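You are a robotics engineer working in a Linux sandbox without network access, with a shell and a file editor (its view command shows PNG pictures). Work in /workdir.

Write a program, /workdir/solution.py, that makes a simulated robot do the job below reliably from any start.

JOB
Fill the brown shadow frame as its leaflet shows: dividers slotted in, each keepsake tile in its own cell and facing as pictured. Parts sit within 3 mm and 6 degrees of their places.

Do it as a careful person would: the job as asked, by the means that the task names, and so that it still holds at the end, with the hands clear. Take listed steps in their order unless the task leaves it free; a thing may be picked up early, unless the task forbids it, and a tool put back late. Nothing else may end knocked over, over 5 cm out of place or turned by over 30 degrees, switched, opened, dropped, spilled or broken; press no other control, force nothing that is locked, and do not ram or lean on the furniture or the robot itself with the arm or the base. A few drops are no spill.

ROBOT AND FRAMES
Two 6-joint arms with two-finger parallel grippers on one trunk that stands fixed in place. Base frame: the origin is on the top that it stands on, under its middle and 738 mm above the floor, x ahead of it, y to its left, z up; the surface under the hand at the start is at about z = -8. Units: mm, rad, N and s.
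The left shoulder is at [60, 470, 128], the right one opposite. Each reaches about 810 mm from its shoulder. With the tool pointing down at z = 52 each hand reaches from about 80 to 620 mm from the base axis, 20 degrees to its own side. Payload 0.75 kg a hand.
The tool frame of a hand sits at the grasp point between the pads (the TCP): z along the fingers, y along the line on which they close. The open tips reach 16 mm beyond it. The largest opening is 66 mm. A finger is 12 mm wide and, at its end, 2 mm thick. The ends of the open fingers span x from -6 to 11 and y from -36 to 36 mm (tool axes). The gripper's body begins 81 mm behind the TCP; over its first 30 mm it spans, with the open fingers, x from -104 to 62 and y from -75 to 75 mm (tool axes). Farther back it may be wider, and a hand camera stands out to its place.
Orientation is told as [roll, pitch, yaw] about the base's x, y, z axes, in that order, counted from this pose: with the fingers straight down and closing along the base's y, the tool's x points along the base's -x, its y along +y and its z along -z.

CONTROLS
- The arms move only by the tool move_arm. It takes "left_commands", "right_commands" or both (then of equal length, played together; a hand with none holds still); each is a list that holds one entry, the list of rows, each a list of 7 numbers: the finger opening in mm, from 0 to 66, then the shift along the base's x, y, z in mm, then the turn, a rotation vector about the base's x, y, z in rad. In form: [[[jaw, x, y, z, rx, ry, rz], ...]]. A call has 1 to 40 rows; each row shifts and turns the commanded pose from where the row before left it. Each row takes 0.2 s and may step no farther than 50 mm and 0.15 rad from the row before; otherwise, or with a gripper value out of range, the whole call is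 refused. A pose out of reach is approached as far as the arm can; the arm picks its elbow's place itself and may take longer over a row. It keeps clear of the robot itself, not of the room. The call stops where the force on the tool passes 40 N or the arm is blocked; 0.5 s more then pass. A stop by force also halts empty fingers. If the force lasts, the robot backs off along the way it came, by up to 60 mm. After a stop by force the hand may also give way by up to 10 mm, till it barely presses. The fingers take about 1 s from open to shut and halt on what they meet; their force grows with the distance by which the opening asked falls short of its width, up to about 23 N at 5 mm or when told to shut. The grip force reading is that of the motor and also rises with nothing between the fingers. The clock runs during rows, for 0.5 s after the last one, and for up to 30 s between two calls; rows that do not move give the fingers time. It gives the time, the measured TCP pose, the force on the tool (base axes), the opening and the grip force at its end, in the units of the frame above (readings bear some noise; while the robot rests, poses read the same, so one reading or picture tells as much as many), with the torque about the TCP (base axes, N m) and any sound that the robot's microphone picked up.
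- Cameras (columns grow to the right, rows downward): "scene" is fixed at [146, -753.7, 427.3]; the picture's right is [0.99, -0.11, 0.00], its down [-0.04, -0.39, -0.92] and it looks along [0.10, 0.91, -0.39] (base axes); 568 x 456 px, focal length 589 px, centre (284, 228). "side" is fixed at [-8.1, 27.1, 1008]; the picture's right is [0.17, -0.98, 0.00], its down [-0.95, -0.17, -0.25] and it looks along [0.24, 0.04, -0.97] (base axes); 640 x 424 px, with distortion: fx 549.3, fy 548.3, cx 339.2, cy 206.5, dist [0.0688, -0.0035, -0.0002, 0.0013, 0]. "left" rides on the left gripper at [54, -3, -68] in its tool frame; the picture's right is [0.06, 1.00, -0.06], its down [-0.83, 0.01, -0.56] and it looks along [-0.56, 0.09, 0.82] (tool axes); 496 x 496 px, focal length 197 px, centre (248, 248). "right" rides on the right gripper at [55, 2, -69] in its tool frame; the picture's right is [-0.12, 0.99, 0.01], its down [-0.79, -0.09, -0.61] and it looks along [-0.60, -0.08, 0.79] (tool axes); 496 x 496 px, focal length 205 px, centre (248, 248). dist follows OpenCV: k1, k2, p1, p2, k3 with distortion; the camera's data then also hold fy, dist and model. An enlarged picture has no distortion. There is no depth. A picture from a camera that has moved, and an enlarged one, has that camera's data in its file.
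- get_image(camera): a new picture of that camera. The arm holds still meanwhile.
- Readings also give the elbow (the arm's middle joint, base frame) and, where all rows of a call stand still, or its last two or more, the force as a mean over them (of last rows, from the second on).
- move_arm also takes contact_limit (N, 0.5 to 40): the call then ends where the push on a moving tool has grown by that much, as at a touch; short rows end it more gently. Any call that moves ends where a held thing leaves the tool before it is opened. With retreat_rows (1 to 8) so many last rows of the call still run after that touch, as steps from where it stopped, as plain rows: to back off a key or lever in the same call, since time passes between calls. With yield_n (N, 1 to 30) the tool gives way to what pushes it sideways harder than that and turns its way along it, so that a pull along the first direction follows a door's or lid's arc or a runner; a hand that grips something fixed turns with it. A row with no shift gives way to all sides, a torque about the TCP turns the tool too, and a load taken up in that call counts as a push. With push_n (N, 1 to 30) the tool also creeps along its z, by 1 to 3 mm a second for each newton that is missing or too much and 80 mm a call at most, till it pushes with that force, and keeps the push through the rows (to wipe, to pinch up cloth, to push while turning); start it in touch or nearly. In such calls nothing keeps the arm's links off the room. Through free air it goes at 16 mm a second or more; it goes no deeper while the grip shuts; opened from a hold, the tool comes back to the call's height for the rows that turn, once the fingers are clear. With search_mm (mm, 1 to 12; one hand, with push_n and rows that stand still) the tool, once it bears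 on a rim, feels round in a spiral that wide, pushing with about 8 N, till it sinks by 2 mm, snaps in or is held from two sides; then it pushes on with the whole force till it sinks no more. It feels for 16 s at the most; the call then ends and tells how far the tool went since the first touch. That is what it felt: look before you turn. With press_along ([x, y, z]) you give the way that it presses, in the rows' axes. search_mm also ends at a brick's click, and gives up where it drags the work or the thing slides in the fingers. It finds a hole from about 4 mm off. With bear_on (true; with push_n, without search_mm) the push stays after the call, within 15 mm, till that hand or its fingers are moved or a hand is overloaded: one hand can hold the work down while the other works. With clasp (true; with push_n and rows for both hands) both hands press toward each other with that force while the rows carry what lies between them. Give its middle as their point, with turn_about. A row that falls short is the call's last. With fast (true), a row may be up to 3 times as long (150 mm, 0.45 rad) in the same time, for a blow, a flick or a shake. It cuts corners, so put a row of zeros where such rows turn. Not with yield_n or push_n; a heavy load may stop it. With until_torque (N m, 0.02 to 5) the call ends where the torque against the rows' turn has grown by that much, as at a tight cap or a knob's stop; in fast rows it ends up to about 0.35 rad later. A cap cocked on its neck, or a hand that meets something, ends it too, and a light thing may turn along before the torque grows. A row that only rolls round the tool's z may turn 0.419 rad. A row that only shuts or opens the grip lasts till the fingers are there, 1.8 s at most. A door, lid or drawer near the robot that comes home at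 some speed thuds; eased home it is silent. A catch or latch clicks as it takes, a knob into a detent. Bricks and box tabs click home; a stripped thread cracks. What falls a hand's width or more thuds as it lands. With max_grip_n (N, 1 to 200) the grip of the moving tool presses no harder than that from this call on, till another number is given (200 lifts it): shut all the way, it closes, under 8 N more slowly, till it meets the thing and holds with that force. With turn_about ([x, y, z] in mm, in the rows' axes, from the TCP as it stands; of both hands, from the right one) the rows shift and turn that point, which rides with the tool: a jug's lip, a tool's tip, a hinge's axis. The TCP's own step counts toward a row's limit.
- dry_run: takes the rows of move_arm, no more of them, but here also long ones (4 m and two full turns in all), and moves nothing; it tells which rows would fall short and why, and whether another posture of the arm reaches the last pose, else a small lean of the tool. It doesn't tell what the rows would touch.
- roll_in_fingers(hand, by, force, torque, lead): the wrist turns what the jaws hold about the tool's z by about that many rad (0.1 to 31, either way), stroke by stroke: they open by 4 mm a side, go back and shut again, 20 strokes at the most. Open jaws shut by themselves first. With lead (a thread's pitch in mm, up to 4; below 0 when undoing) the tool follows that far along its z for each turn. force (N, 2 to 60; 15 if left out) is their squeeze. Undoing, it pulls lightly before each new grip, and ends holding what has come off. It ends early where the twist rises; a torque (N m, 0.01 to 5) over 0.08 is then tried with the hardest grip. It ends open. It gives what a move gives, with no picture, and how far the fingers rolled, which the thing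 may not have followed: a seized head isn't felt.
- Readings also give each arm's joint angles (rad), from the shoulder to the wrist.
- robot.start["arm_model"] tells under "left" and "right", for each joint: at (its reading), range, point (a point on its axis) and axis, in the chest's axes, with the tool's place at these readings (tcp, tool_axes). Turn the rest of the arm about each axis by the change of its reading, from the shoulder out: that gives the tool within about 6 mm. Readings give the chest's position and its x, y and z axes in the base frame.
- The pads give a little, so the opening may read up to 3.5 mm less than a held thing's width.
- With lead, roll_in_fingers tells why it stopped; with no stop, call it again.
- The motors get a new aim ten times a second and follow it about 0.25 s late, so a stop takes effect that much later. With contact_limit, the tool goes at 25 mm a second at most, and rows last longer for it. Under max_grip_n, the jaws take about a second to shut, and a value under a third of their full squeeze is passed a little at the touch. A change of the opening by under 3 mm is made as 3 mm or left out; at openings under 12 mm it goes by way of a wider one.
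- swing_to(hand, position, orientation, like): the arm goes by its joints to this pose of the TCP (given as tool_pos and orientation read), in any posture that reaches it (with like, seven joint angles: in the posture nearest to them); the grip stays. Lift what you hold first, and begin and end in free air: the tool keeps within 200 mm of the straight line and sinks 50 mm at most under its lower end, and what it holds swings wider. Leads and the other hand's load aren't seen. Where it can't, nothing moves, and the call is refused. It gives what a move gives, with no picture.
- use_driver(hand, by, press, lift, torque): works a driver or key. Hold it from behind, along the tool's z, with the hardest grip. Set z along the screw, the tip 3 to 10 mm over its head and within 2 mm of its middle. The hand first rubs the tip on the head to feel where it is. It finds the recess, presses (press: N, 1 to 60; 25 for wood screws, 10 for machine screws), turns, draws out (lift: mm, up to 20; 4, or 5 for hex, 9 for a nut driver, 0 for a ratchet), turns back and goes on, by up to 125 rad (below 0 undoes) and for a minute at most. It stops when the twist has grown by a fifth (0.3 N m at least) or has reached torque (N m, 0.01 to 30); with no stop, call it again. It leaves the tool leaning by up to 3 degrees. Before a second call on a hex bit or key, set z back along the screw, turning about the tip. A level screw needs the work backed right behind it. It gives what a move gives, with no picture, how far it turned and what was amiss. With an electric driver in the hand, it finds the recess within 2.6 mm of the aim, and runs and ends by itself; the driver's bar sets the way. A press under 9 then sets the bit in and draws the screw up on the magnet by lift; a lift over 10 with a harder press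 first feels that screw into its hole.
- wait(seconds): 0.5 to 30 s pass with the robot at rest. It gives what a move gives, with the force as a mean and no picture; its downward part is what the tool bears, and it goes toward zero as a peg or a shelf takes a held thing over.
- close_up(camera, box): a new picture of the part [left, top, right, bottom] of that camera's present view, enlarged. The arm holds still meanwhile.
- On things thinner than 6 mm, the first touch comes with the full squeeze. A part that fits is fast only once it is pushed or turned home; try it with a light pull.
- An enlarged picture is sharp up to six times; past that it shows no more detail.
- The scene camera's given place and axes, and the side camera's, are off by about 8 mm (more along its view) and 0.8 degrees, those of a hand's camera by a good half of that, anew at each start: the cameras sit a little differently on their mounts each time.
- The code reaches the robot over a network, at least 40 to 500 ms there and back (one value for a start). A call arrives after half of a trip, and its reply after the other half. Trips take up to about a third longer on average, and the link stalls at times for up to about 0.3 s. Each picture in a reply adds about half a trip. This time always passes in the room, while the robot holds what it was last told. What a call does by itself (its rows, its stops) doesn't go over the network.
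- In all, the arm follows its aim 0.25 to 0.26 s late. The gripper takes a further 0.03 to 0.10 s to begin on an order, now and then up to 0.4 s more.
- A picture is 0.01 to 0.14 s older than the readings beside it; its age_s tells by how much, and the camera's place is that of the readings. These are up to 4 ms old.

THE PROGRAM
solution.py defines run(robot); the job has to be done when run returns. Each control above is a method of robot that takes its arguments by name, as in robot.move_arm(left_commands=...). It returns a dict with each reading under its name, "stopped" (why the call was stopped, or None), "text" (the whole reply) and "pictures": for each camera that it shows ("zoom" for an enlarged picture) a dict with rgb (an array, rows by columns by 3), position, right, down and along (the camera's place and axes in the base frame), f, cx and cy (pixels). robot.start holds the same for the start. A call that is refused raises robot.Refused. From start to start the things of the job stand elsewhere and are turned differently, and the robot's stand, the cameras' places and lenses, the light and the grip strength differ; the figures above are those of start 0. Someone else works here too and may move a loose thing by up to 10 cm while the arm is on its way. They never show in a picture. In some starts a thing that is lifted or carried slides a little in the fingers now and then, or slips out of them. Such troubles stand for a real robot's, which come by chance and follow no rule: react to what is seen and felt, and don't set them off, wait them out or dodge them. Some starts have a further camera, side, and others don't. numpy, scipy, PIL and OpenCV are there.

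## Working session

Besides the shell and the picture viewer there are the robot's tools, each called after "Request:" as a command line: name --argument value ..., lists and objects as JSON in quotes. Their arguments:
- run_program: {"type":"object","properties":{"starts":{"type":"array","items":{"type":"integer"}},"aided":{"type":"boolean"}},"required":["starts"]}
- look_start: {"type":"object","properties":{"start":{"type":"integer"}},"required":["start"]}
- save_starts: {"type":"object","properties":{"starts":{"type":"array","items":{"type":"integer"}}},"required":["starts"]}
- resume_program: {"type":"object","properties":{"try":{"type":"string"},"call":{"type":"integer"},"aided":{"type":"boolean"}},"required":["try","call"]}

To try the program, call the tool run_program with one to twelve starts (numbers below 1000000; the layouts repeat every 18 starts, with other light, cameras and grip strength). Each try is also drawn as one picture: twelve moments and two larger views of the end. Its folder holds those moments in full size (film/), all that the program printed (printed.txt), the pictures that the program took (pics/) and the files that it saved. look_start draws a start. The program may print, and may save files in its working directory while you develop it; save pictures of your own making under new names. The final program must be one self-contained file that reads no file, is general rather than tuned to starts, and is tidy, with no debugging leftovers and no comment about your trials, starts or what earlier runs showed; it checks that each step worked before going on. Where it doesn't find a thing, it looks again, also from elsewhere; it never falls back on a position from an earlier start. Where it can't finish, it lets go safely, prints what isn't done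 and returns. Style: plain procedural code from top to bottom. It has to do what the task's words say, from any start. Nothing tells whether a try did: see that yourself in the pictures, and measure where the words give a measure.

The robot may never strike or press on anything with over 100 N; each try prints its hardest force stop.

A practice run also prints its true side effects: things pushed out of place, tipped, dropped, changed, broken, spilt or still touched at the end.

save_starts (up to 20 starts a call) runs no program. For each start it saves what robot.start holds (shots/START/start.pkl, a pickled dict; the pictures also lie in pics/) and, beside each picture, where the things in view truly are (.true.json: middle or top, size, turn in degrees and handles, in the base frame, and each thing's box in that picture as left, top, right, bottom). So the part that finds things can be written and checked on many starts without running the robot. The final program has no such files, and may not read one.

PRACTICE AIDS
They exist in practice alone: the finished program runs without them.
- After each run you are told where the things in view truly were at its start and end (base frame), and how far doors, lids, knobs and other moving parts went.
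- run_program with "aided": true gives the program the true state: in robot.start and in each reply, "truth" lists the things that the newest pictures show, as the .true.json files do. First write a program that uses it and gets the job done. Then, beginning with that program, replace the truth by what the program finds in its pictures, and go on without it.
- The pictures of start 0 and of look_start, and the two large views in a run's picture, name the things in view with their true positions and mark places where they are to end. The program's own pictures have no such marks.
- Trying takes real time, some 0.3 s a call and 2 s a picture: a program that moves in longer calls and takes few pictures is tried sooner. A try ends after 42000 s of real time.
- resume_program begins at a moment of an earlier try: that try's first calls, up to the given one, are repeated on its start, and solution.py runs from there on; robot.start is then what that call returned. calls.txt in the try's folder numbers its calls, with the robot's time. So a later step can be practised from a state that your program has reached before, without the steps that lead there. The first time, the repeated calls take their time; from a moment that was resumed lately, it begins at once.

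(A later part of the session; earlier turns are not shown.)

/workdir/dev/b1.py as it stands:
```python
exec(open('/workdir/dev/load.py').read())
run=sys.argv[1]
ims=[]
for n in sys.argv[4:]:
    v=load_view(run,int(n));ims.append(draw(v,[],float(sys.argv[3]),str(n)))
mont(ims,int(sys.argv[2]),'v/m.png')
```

```bash
cd /workdir && f(){ sed -n '/== pick/,$p' runs/026_start$1/log.txt | grep -v "frame\|sink\|sight\|peck\|  divider\|hold" | head -$2 | cut -c1-${3:-130}; }; echo S8; f 8 36; echo S5; f 5 40 190| tail -35; echo S2; f 2 26 260 | tail -21; echo S0; f 0 8
```

```text
S8
== pick long right 2.7 [-78.86   0.    23.79   0.   -37.24   0.  ]
hover 32 0.9 105 [-3.04 -4.83  0.3   0.04  0.08 -0.  ]
shut 2.2 3.0 [-0.46  0.26 -0.32  0.    0.   -0.  ]
  offered 34 0.23 329 [-1.09 -0.14 -1.96 -2.83 -3.67 -1.59]
hover 35 0.66 187 [-3.57  0.04 -2.75 -0.12  0.08  0.96]
shut 0.0 3.0 [ 0.73 -0.22 -0.74  0.   -0.   -0.  ]
set down True [370.37  -0.87  -5.25]
relocate stand 36 0.7728700637817383 0.8944099378881988 [-27.85   7.84   0.19   0.05  -0.01  14.82]
== pick long left 0.3 [ -3.7    0.    24.81   0.     0.   180.  ]
hover 39 0.97 128 [-0.82 -1.59 -0.81 -0.07 -0.02  0.04]
shut 2.3 3.0 [ 0.46 -0.96 -1.03  0.   -0.   -0.  ]
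seated? long 45 [0.85 0.84 0.83 0.85] [ 0.64 -0.42 -0.04 -0.29  0.04 -0.  ]
== pick long left 0.5 [ -3.7    0.    24.81   0.     0.   180.  ]
hover 47 0.51 308 [-11.81  10.31   0.04   0.03  -0.04  14.98]
shut 2.3 3.0 [ 0.1  -1.48 -0.11  0.01 -0.01 -0.01]
  stand stays? 0.78 0.34
relocate stand 49 0.7641001343727112 0.8929384965831435 [-0.16  0.97  0.39  0.01  0.11  0.35]
press [-0.4  3.  10.9] [ 1.95 -0.41 -1.57]
== pick long right 2.1 [-76.54   0.    24.63   0.   -28.65   0.  ]
hover 52 0.8 111 [-3.67 -2.97 -0.6   0.11  0.06 -0.03]
shut 2.3 3.0 [ 0.27  0.34  0.67 -0.   -0.01 -0.  ]
  offered 54 0.23 332 [ 1.85 -1.7  -2.65 -9.25 -2.7  -4.04]
hover 55 0.55 115 [ 3.04  1.13 -1.61 -0.08  0.05  1.13]
shut 0.0 3.0 [-0.28  0.51 -0.98 -0.   -0.   -0.  ]
set down True [161.32 180.37  -3.83]
relocate stand 56 0.7498672008514404 0.9309623430962343 [-10.7    7.34  -0.15   0.03  -0.12  12.59]
== pick long left 0.2 [ -3.7    0.    24.81   0.     0.   180.  ]
hover 59 0.87 127 [ 0.6  -1.57 -0.35  0.05 -0.03  0.05]
shut 2.3 3.0 [-0.71 -1.31 -0.74  0.   -0.01 -0.  ]
seated? long 65 [0.96 0.96 0.96 0.96] [ 0.4  -0.1   0.08 -0.4   0.08  0.09]
== pick short left 0.2 [ -3.7    0.    24.81   0.     0.   180.  ]
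hover 67 0.11 102 [ 7.14  2.62  0.01 -0.01 -0.   -1.94]
relocate stand 68 0.7797043323516846 0.9144736842105263 [-0.03  0.25 -0.14  0.01 -0.04  0.04]
== pick short left 0.0 [ -3.7    0.    24.81   0.     0.   180.  ]
hover 71 0.88 81 [ 1.49 -1.41  0.07 -0.    0.    0.21]
shut 2.3 3.0 [ 0.16 -1.38 -0.59  0.   -0.   -0.  ]
S5
press [-3.   3.  17.8] [ 1.18  0.3  -1.88]
slid [-97.05 -24.11   0.  ] [-99.18 -30.84  -0.  ] [ 5.1 -0.3 13.7]
relocate stand 41 0.7862663865089417 0.9009009009009009 [-0.96  2.3  -0.7  -0.12  0.02 -1.23]
press [-4.5  6.8 29.1] [ 3.56 -0.26 -0.12]
== pick long right 19.4 [-79.62   0.    22.19   0.   -45.84   0.  ]
hover 44 0.57 40 [ 0.08 -3.43  0.25  0.    0.01  0.59]
shut 2.1 2.9 [-3.52  0.69 -2.28 -0.   -0.    0.  ]
STOP stopped in row 5 (right hand): the held thing left the tool; the commanded pose is now the measured one []
set down False [176.74 238.05  80.55]
relocate stand 45 0.7221086025238037 0.8744769874476988 [-21.73  -1.12   0.24   0.12  -0.14   4.85]
press [-3.   5.3 20.3] [ 2.64  0.86 -0.05]
== pick long right 42.7 [-77.45   0.    23.37   0.   -37.24   0.  ]
hover 48 0.87 173 [-1.31 -3.32 -0.87 -0.19  0.04 -0.18]
shut 2.1 2.9 [-0.74  0.32 -1.51 -0.    0.    0.  ]
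STOP stopped in row 6 (right hand): the arm was blocked; the commanded pose is now the measured one []
set down True [311.81   1.29  -3.51]
relocate stand 49 0.7244818806648254 0.8987068965517241 [-50.    11.34  -0.04  -0.21  -0.17  -1.3 ]
DRY left hand would fall short: row 12, 13 (row 12: the arm is stretched; short by 4.0 mm and 0.0 rad; no clear posture reaches the last pose from here; it does with the tool turned by [-0.5
== pick long left 0.9 [-18.35   0.    24.39   0.     0.   180.  ]
STOP None ['left hand out of reach, approached as far as the arm can: row 17 (row 17: the arm is stretched; short by 5.0 mm and 0.017 rad)']
relocate stand 52 0.7125784158706665 0.8993288590604027 [ 1.1  -0.1  -0.29  0.28  0.14  0.19]
== pick long left 1.4 [ -3.7    0.    24.39   0.     0.   180.  ]
hover 55 0.8 333 [ 0.55  0.03 -0.5   0.59 -0.08  0.11]
shut 2.4 2.9 [ 0.91  0.   -1.64 -0.   -0.    0.01]
seated? long 69 [0.96 0.97 0.96 0.97] [ 0.42  0.6  -0.43  0.22  0.01  0.02]
relocate stand 71 0.7290999889373779 0.8981481481481481 [-0.23  0.28  0.17 -0.08  0.03 -0.17]
== pick short left 0.2 [ -3.7    0.    24.39   0.     0.   180.  ]
hover 74 0.7 268 [ 3.87  0.15  1.54  0.39 -0.09  0.26]
shut 2.4 2.9 [ 0.66 -1.63  0.02  0.   -0.    0.  ]
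  stand stays? 0.95 0.91
seated? short 81 [0.94 0.94 0.94 0.94] [ 0.51 -0.46  0.52 -0.25  0.17 -0.1 ]
== pick short left 0.2 [ -3.7    0.    24.39   0.     0.   180.  ]
hover 83 0.97 93 [ 2.93  2.71  0.38  0.51 -0.37 -0.12]
shut 2.4 2.9 [-0.19  0.12 -0.48 -0.   -0.   -0.  ]
  stand stays? 0.98 0.98
S2
press [-4.8  6.9 28.2] [ 0.34  0.55 -1.04]
== pick long right 2.8 [-80.37   0.    24.25   0.   -37.24   0.  ]
hover 50 0.82 209 [-6.94 -0.52  0.82 -0.71 -0.27  0.17]
shut 2.2 3.1 [-1.84  0.05 -1.13 -0.   -0.    0.  ]
STOP stopped in row 6 (right hand): the arm was blocked; the commanded pose is now the measured one []
no route left [185.33 268.23  73.51] [300. 370. 275.]
set down True [129.92 -89.95  -3.9 ]
== pick long right 0.1 [ 77.33  12.    11.14 -90.    -0.    -0.  ]
hover 56 0.98 140 [-0.53  0.15 -0.51 -0.   -0.01  0.  ]
  pressing [-0.7 -1.1  6.7] [-0.28  0.59  1.74]
  pressing [-0.4  0.3 -1.7] [-0.27  0.59  2.04]
shut 21.5 22.3 [ 0.14  0.64 -2.05  0.    0.    0.  ]
STOP stopped in row 5 (right hand): the held thing left the tool; the commanded pose is now the measured one []
set down False [ 164.79 -126.93   82.98]
== pick long right 0.1 [ 77.33  12.    11.14 -90.    -0.    -0.  ]
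hover 62 0.97 215 [-0.79 -0.09 -0.43  0.    0.07 -0.07]
  pressing [-0.5  0.2  6.2] [-0.77  0.74  1.92]
  pressing [-0.3 -1.2 -0.7] [-1.74 -0.38  2.01]
shut 21.5 22.3 [ 1.86  0.04 -2.04 -0.    0.01  0.  ]
  offered 64 0.43 268 [-0.52 -0.1  -1.55  2.72  1.07 -0.19]
hover 65 0.73 317 [-0.19 -0.31  0.35 -1.93 -0.59  0.6 ]
S0
== pick long left 1.2 [  0.37  -0.    25.44  22.44  -0.   178.6 ]
hover 32 0.92 132 [ 0.83 -0.21  0.44  0.11  0.18  0.04]
shut 2.2 3.0 [ 0.3  -0.69 -0.12 -0.    0.   -0.  ]
  stand stays? 0.67 0.78
seated? long 43 [0.96 0.96 0.96 0.96] [ 0.13  0.43 -0.07 -0.3   0.09 -0.01]
== pick long left 2.1 [-15.46   0.    25.44   0.   -14.32   0.  ]
hover 45 0.92 140 [-0.86  0.78 -1.1  -0.03  0.14 -0.14]
shut 2.2 3.0 [ 0.35 -0.01 -0.29  0.01  0.    0.  ]
```

```bash
cd /workdir && grep -m2 "^DRY" runs/026_start2/log.txt | cut -c1-320; python3 dev/b1.py runs/026_start8 4 .75 32 33 34 35 && cp v/m.png v/m1.png; python3 dev/b1.py runs/026_start5 4 .75 42 44 46 48; python3 -c "
import cv2,numpy as np
cv2.imwrite('v/m.png',np.vstack([cv2.imread('v/m1.png'),cv2.imread('v/m.png')]))"; ls runs/026_start2/film; sed -n '/== pick long right/,$p' runs/026_start2/log.txt | head -12 | cut -c1-140
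```

```text
DRY left hand would fall short: row 19 (row 19: the arm is stretched; short by 5.0 mm and 0.052 rad; no clear posture reaches the last pose from here; it does with the tool turned by [-0.349, -0.367, -0.105] rad about the base axes)
DRY left hand would fall short: row 1 (row 1: the arm is stretched; short by 13.0 mm and 0.035 rad; another posture of the arm reaches the last pose)
00_0s.png
01_104s.png
02_314s.png
03_749s.png
04_1131s.png
05_1706s.png
06_2322s.png
07_3001s.png
08_3685s.png
09_4525s.png
10_5556s.png
11_6669s.png
== pick long right 2.8 [-80.37   0.    24.25   0.   -37.24   0.  ]
hover 50 0.82 209 [-6.94 -0.52  0.82 -0.71 -0.27  0.17]
shut 2.2 3.1 [-1.84  0.05 -1.13 -0.   -0.    0.  ]
STOP stopped in row 6 (right hand): the arm was blocked; the commanded pose is now the measured one []
no route left [185.33 268.23  73.51] [300. 370. 275.]
set down True [129.92 -89.95  -3.9 ]
  divider long True 56 0.97 291 [ 168.3  -137.76   -4.77]
== pick long right 0.1 [ 77.33  12.    11.14 -90.    -0.    -0.  ]
hover 56 0.98 140 [-0.53  0.15 -0.51 -0.   -0.01  0.  ]
  pressing [-0.7 -1.1  6.7] [-0.28  0.59  1.74]
  pressing [-0.4  0.3 -1.7] [-0.27  0.59  2.04]
shut 21.5 22.3 [ 0.14  0.64 -2.05  0.    0.    0.  ]
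```

View /workdir/v/m.png

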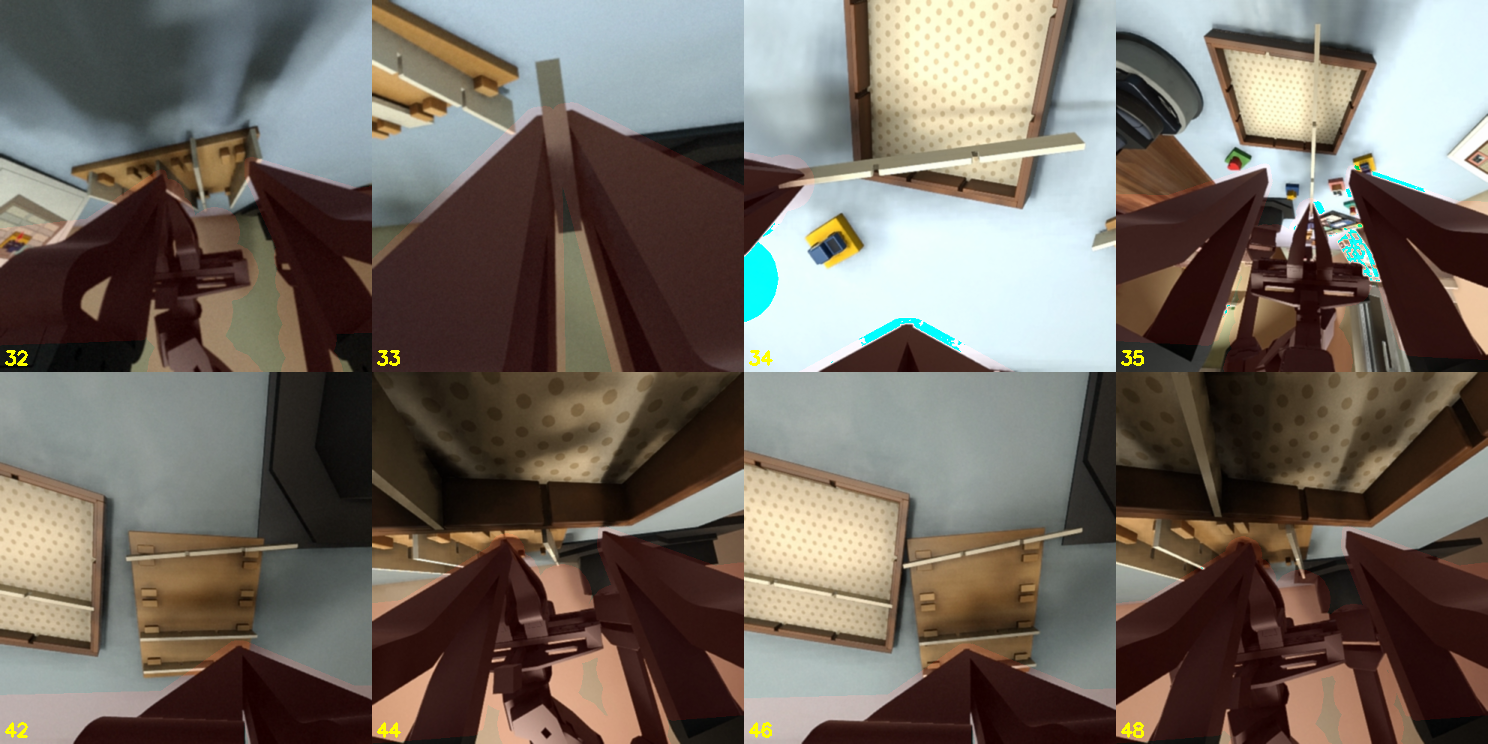

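```bash
cd /workdir && wc -l src/*.py && cat src/10_geometry.py src/20_arm.py
```

```text
   79 src/10_geometry.py
  194 src/20_arm.py
  137 src/30_shapes.py
  242 src/40_vision.py
   83 src/45_scanning.py
   72 src/50_calib.py
   74 src/60_moves.py
  236 src/65_finding.py
  161 src/70_grips.py
  184 src/75_handling.py
  145 src/80_inserting.py
  116 src/90_main.py
 1723 total
"""Fill the shadow frame as its leaflet shows.

The hand cameras find the frame, and each arm is calibrated on it. The leaflet is read, then the long dividers, the
short dividers and the tiles go in. Every part is measured by fitting a model of its edges to pictures: before it is
gripped, in the fingers, over its seat and after it is let go. Units: mm, rad, N.
"""
import itertools

import cv2
import numpy as np
from scipy.optimize import least_squares, linear_sum_assignment
from scipy.spatial.transform import Rotation

# ---------------------------------------------------------------- geometry

DOWN = np.diag([-1.0, 1.0, -1.0])
inv = np.linalg.inv
norm = np.linalg.norm


def rot(vector):
    return cv2.Rodrigues(np.asarray(vector, float))[0]


def rotvec(matrix):
    return Rotation.from_matrix(matrix).as_rotvec()


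def pose(turn, place):
    result = np.eye(4)
    result[:3, :3] = turn
    result[:3, 3] = place
    return result


def shift(x, y, z):
    return pose(np.eye(3), (x, y, z))


def spin(x, y, z):
    return pose(rot((x, y, z)), (0, 0, 0))


def apply(transform, points):
    return np.asarray(points, float) @ transform[:3, :3].T + transform[:3, 3]


def difference(goal, now):
    """The shift and the turn that lead from one pose to another."""
    return np.r_[goal[:3, 3] - now[:3, 3], rotvec(goal[:3, :3] @ now[:3, :3].T)]


def nudged(transform, step, pivot):
    turn = rot(step[3:6])
    return pose(turn, pivot - turn @ pivot + step[:3]) @ transform


def yaw_of(transform):
    return np.arctan2(transform[1, 0], transform[0, 0])


def lean_of(transform):
    return np.arccos(np.clip(transform[2, 2], -1, 1))


def wrapped(angle):
    return (angle + np.pi) % (2 * np.pi) - np.pi


def unit(vector):
    return vector / (norm(vector, axis=-1, keepdims=True) + 1e-12)


def grid(*axes):
    return np.array(list(itertools.product(*axes)), float)


def pointing_down(x, y, z, yaw):
    return pose(rot((0, 0, yaw)) @ DOWN, (x, y, z))
# ---------------------------------------------------------------- arms

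JOINTS = [0, 1, 3, 4, 5, 6]
OPEN, WALL_Y = 66.0, 582.0
SLACK = np.array([0.004, 0.011, 0.008, 0.003, 0.003, 0.006])
# The hand as balls in the tool's frame: x, y, z and radius.
HAND = np.array([(3, 0, 4, 12), (0, 0, -22, 20), (0, 45, -45, 22), (0, -45, -45, 22), (0, 0, -65, 28), (0, 55, -90, 25),
                 (0, -55, -90, 25), (54, 0, -78, 22), (-75, 0, -108, 35), (0, 0, -130, 45), (0, 0, -200, 45)])


def camera_pose(picture):
    axes = np.c_[picture["right"], picture["down"], picture["along"]]
    return pose(Rotation.from_matrix(axes).as_matrix(), picture["position"])


def make_arm(robot, name):
    """All that is known of one arm. "q" are its joints as read, "aim" as commanded; read plus "offset" is true."""
    start = robot.start
    model = start["arm_model"][name]
    chest = pose(Rotation.from_matrix(np.transpose(start["chest axes"])).as_matrix(), start["chest position"])
    home = chest @ pose(Rotation.from_matrix(np.transpose(model["tool_axes"])).as_matrix(), model["tcp"])
    lens = start["pictures"].get(name) or robot.get_image(camera=name)["pictures"][name]
    arm = dict(robot=robot, name=name, side=1 if name == "left" else -1, home=home, lens=lens,
               zero=np.array(model["at"])[JOINTS], range=np.array(model["range"])[JOINTS],
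               points=apply(chest, model["point"])[JOINTS], axes=unit(np.array(model["axis"])[JOINTS] @ chest[:3, :3].T),
               told_mount=inv(home) @ camera_pose(lens), offset=np.zeros(6), sag=np.zeros(6), jaw=OPEN)
    arm["mount"] = arm["told_mount"]
    take_reading(arm, start)
    arm["aim"], arm["command"] = arm["q"], forward(arm, arm["q"])[0]
    return arm


def forward(arm, q):
    """The tool's pose at these joint angles, its Jacobian, and the places of the joints."""
    chain = np.eye(4)
    points, axes = np.zeros((2, 6, 3))
    for j, (point, axis) in enumerate(zip(arm["points"], arm["axes"])):
        points[j], axes[j] = apply(chain, point), chain[:3, :3] @ axis
        turn = rot(axis * (q[j] - arm["zero"][j]))
        chain = chain @ pose(turn, point - turn @ point)
    tool = chain @ arm["home"]
    return tool, np.c_[np.cross(axes, tool[:3, 3] - points), axes].T, points


def inverse(arm, goal, q):
    for _ in range(25):
        tool, jacobian, _ = forward(arm, q)
        step = np.linalg.lstsq(jacobian, difference(goal, tool), rcond=None)[0]
        q = q + step * min(1, 0.4 / (np.abs(step).max() + 1e-12))
        if np.abs(step).max() < 1e-6:
            break
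    return q


def elbow_room(arm, q):
    """How far the elbow, swinging round to here, stays from the left base plate's outer side, where a wall may begin."""
    swing = min(q[0], np.pi / 2)
    return WALL_Y - arm["points"][0, 1] - (25 - 300 * np.sin(q[1])) * np.sin(swing) - 25 * abs(np.cos(swing))


def joints_for(arm, goal):
    """The read joint angles that truly bring the tool to a pose, or None where that is not comfortably in reach."""
    out = apply(goal, (0, 0, -200)) - arm["points"][1]
    q = np.array([np.arctan2(out[1], out[0]) * arm["axes"][0, 2], 0.1, 1.6, 0.0, 1.44, 0.0])
    q[5] = wrapped(yaw_of(goal) - yaw_of(forward(arm, q)[0])) * np.sign(forward(arm, q)[1][5, 5])
    q = wrapped(inverse(arm, goal, q))
    reached = np.abs(difference(goal, forward(arm, q)[0])).max() < 1e-3 and q[2] > 0.5 and q[4] > 0.2
    q = q - arm["offset"]
    inside = np.all(q > arm["range"][:, 0] + 0.1) and np.all(q < arm["range"][:, 1] - 0.1)
    return q if reached and inside and elbow_room(arm, q) > 0 else None


def tool_pose(arm):
    return forward(arm, arm["q"] + arm["offset"])[0]


def balls(arm, q):
    """The hand and the links as balls in the base frame."""
    tool, _, joints = forward(arm, q + arm["offset"])
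    links = np.linspace(joints[[1, 2]], joints[[2, 4]], 7).reshape(-1, 3)
    return np.vstack([np.c_[apply(tool, HAND[:, :3]), HAND[:, 3]], np.c_[links, np.full(len(links), 45)]])


def take_reading(arm, reply):
    name = arm["name"]
    turn = Rotation.from_euler("xyz", reply[name + "_orientation"]).as_matrix() @ DOWN
    arm["q"] = inverse(arm, pose(turn, reply[name + "_tool_pos"]), np.array(reply[name + "_joint angles"])[JOINTS])
    arm["opening"] = reply[name + "_opening"]
    arm["force"] = np.array(reply[name + "_force"])


def rows_through(arm, aims):
    """The rows that lead through these joint angles, and the pose they end at. The robot rounds rows, so this does too."""
    rows, command = [], arm["command"]
    for q in aims:
        step = difference(forward(arm, q)[0], command)
        step = np.r_[step[:3].round(1), step[3:].round(4)]
        rows.append([float(arm["jaw"])] + step.tolist())
        command = nudged(command, step, command[:3, 3])
    return {arm["name"] + "_commands": [rows]}, command


def send(arm, aims, **options):
    """Command a list of joint angles. Tells whether all of them were played."""
    for first in range(0, len(aims), 40):
        part = aims[first:first + 40]
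        rows, command = rows_through(arm, part)
        if np.abs(part[-1] - arm["aim"]).max() > 0.15 and "would fall short" in arm["robot"].dry_run(**rows)["text"]:
            log("DRY", arm["robot"].dry_run(**rows)["text"][:300])  # DEV
            return False
        reply = arm["robot"].move_arm(**rows, **options)
        take_reading(arm, reply)
        arm["aim"], arm["command"] = part[-1], command
        if "heard" in reply["text"]: log("HEARD", reply["text"].split("heard")[1][:60])  # DEV
        if reply["stopped"] or "out of reach" in reply["text"]:
            log("STOP", reply["stopped"], [l for l in reply["text"].split("\n") if "out of reach" in l])  # DEV
            arm["aim"] = arm["q"] + arm["sag"]
            arm["command"] = forward(arm, arm["aim"])[0]
            return False
    return True


def line_of_joints(arm, q_from, q_to, pace):
    """Joint angles, one set a row, that carry the tool along a straight line and ease in and out."""
    a, b = (forward(arm, q + arm["offset"])[0] for q in (q_from, q_to))
    marks = [forward(arm, q)[0] for q in np.linspace(q_from, q_to, 9)]
    turn = 8 * max(norm(difference(v, u)[3:]) for u, v in zip(marks, marks[1:]))
    speeds = np.r_[0.4, np.ones(int(max(norm(b[:3, 3] - a[:3, 3]) / pace, turn / 0.12))), 0.6, 0.3, 0.1]
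    line = []
    for part in np.cumsum(speeds) / speeds.sum():
        q = q_from + (q_to - q_from) * part + arm["offset"]
        goal = pose(forward(arm, q)[0][:3, :3], a[:3, 3] + (b[:3, 3] - a[:3, 3]) * part)
        line.append(inverse(arm, goal, q) - arm["offset"])
    return line


def aims_along(arm, q_to, pace):
    """Aims for a straight way: each joint is led by its sag, and by its friction's slack in the way that it turns."""
    line = np.array([arm["q"]] + line_of_joints(arm, arm["q"], q_to, pace))
    ways = np.clip((line[1:] - line[np.maximum(np.arange(len(line) - 1) - 3, 0)]) / 0.004, -1, 1)
    return list(line[1:] + arm["sag"] + ways * SLACK), ways[-1]


def glide(arm, goal, pace=30):
    """Move straight to a pose through free air."""
    q_to = joints_for(arm, goal)
    if q_to is None:
        return False
    aims, ways = aims_along(arm, q_to, pace)
    done = send(arm, aims + aims[-1:])
    arm["sag"] += done * 0.7 * np.abs(ways) * np.clip(q_to - arm["q"], -0.03, 0.03)
    return done


def descent(arm, goal, drop):
    """The joint angles at a pose and a drop above it, and the way that each joint last turns on coming down."""
    q_to, q_up = (inverse(arm, shift(0, 0, z) @ goal, arm["q"] + arm["offset"]) - arm["offset"] for z in (0, drop))
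    return q_to, q_up, np.where(q_to - q_up > -2e-4 * drop, 1, -1)


def lower(arm, goal, shake=0.0):
    """Go on down to a pose just below; shake (rad) rocks the arm meanwhile, to work a part loose that sticks."""
    q_to, _, ways = descent(arm, goal, 8)
    count = int(norm(difference(goal, tool_pose(arm))[:3]) / 2.5) + 2
    aims = list(np.linspace(arm["aim"], q_to + arm["sag"] + ways * SLACK, count + 1)[1:])
    for k in range(16 * (shake > 0)):
        rocking = np.sin(k * np.array([0.9, 0, 0, 1.3, 1.7, 0.7])) * (SLACK + shake * np.array([0.5, 0, 0, 0.5, 1.5, 2]))
        aims.append(q_to + arm["sag"] + ways * SLACK * (0, 1, 1, 0, 0, 0) + rocking)
    return send(arm, aims + [aims[count - 1]])


def settle(arm, goal, points, within, tries):
    """Bring points that ride with the tool to where they are with the tool at its goal, sideways and in height.

    The hand comes down in the same way each time, so that friction leaves the same miss, which is learnt.
    """
    q_to, q_up, ways = descent(arm, goal, 8)
    for n in range(tries):
        rise, _ = aims_along(arm, q_up, 30)
        back = q_up + arm["sag"] - ways * (SLACK + 0.003)
        down = q_up + np.outer((0, 0.3, 0.6, 0.8, 0.93, 1, 1), q_to - q_up) + arm["sag"] + ways * SLACK
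        if not send(arm, rise[:-2] + [back, back] + list(down)):
            return False
        miss = np.abs(apply(tool_pose(arm), points) - apply(goal, points))
        STEPS.append((arm["name"], n, q_to - arm["q"], d6(tool_pose(arm), goal), miss.max(0)))  # DEV
        if norm(miss[:, :2], axis=1).max() < within[0] and miss[:, 2].max() < within[1]:
            return True
        arm["sag"] += max(0.35, 0.85 / (n + 1) ** 0.6) * np.clip(q_to - arm["q"], -0.03, 0.03)
    return False


def set_jaw(arm, opening, **options):
    arm["jaw"] = float(np.clip(opening, 0, OPEN))
    return send(arm, [arm["aim"]] * 4, **options)
```

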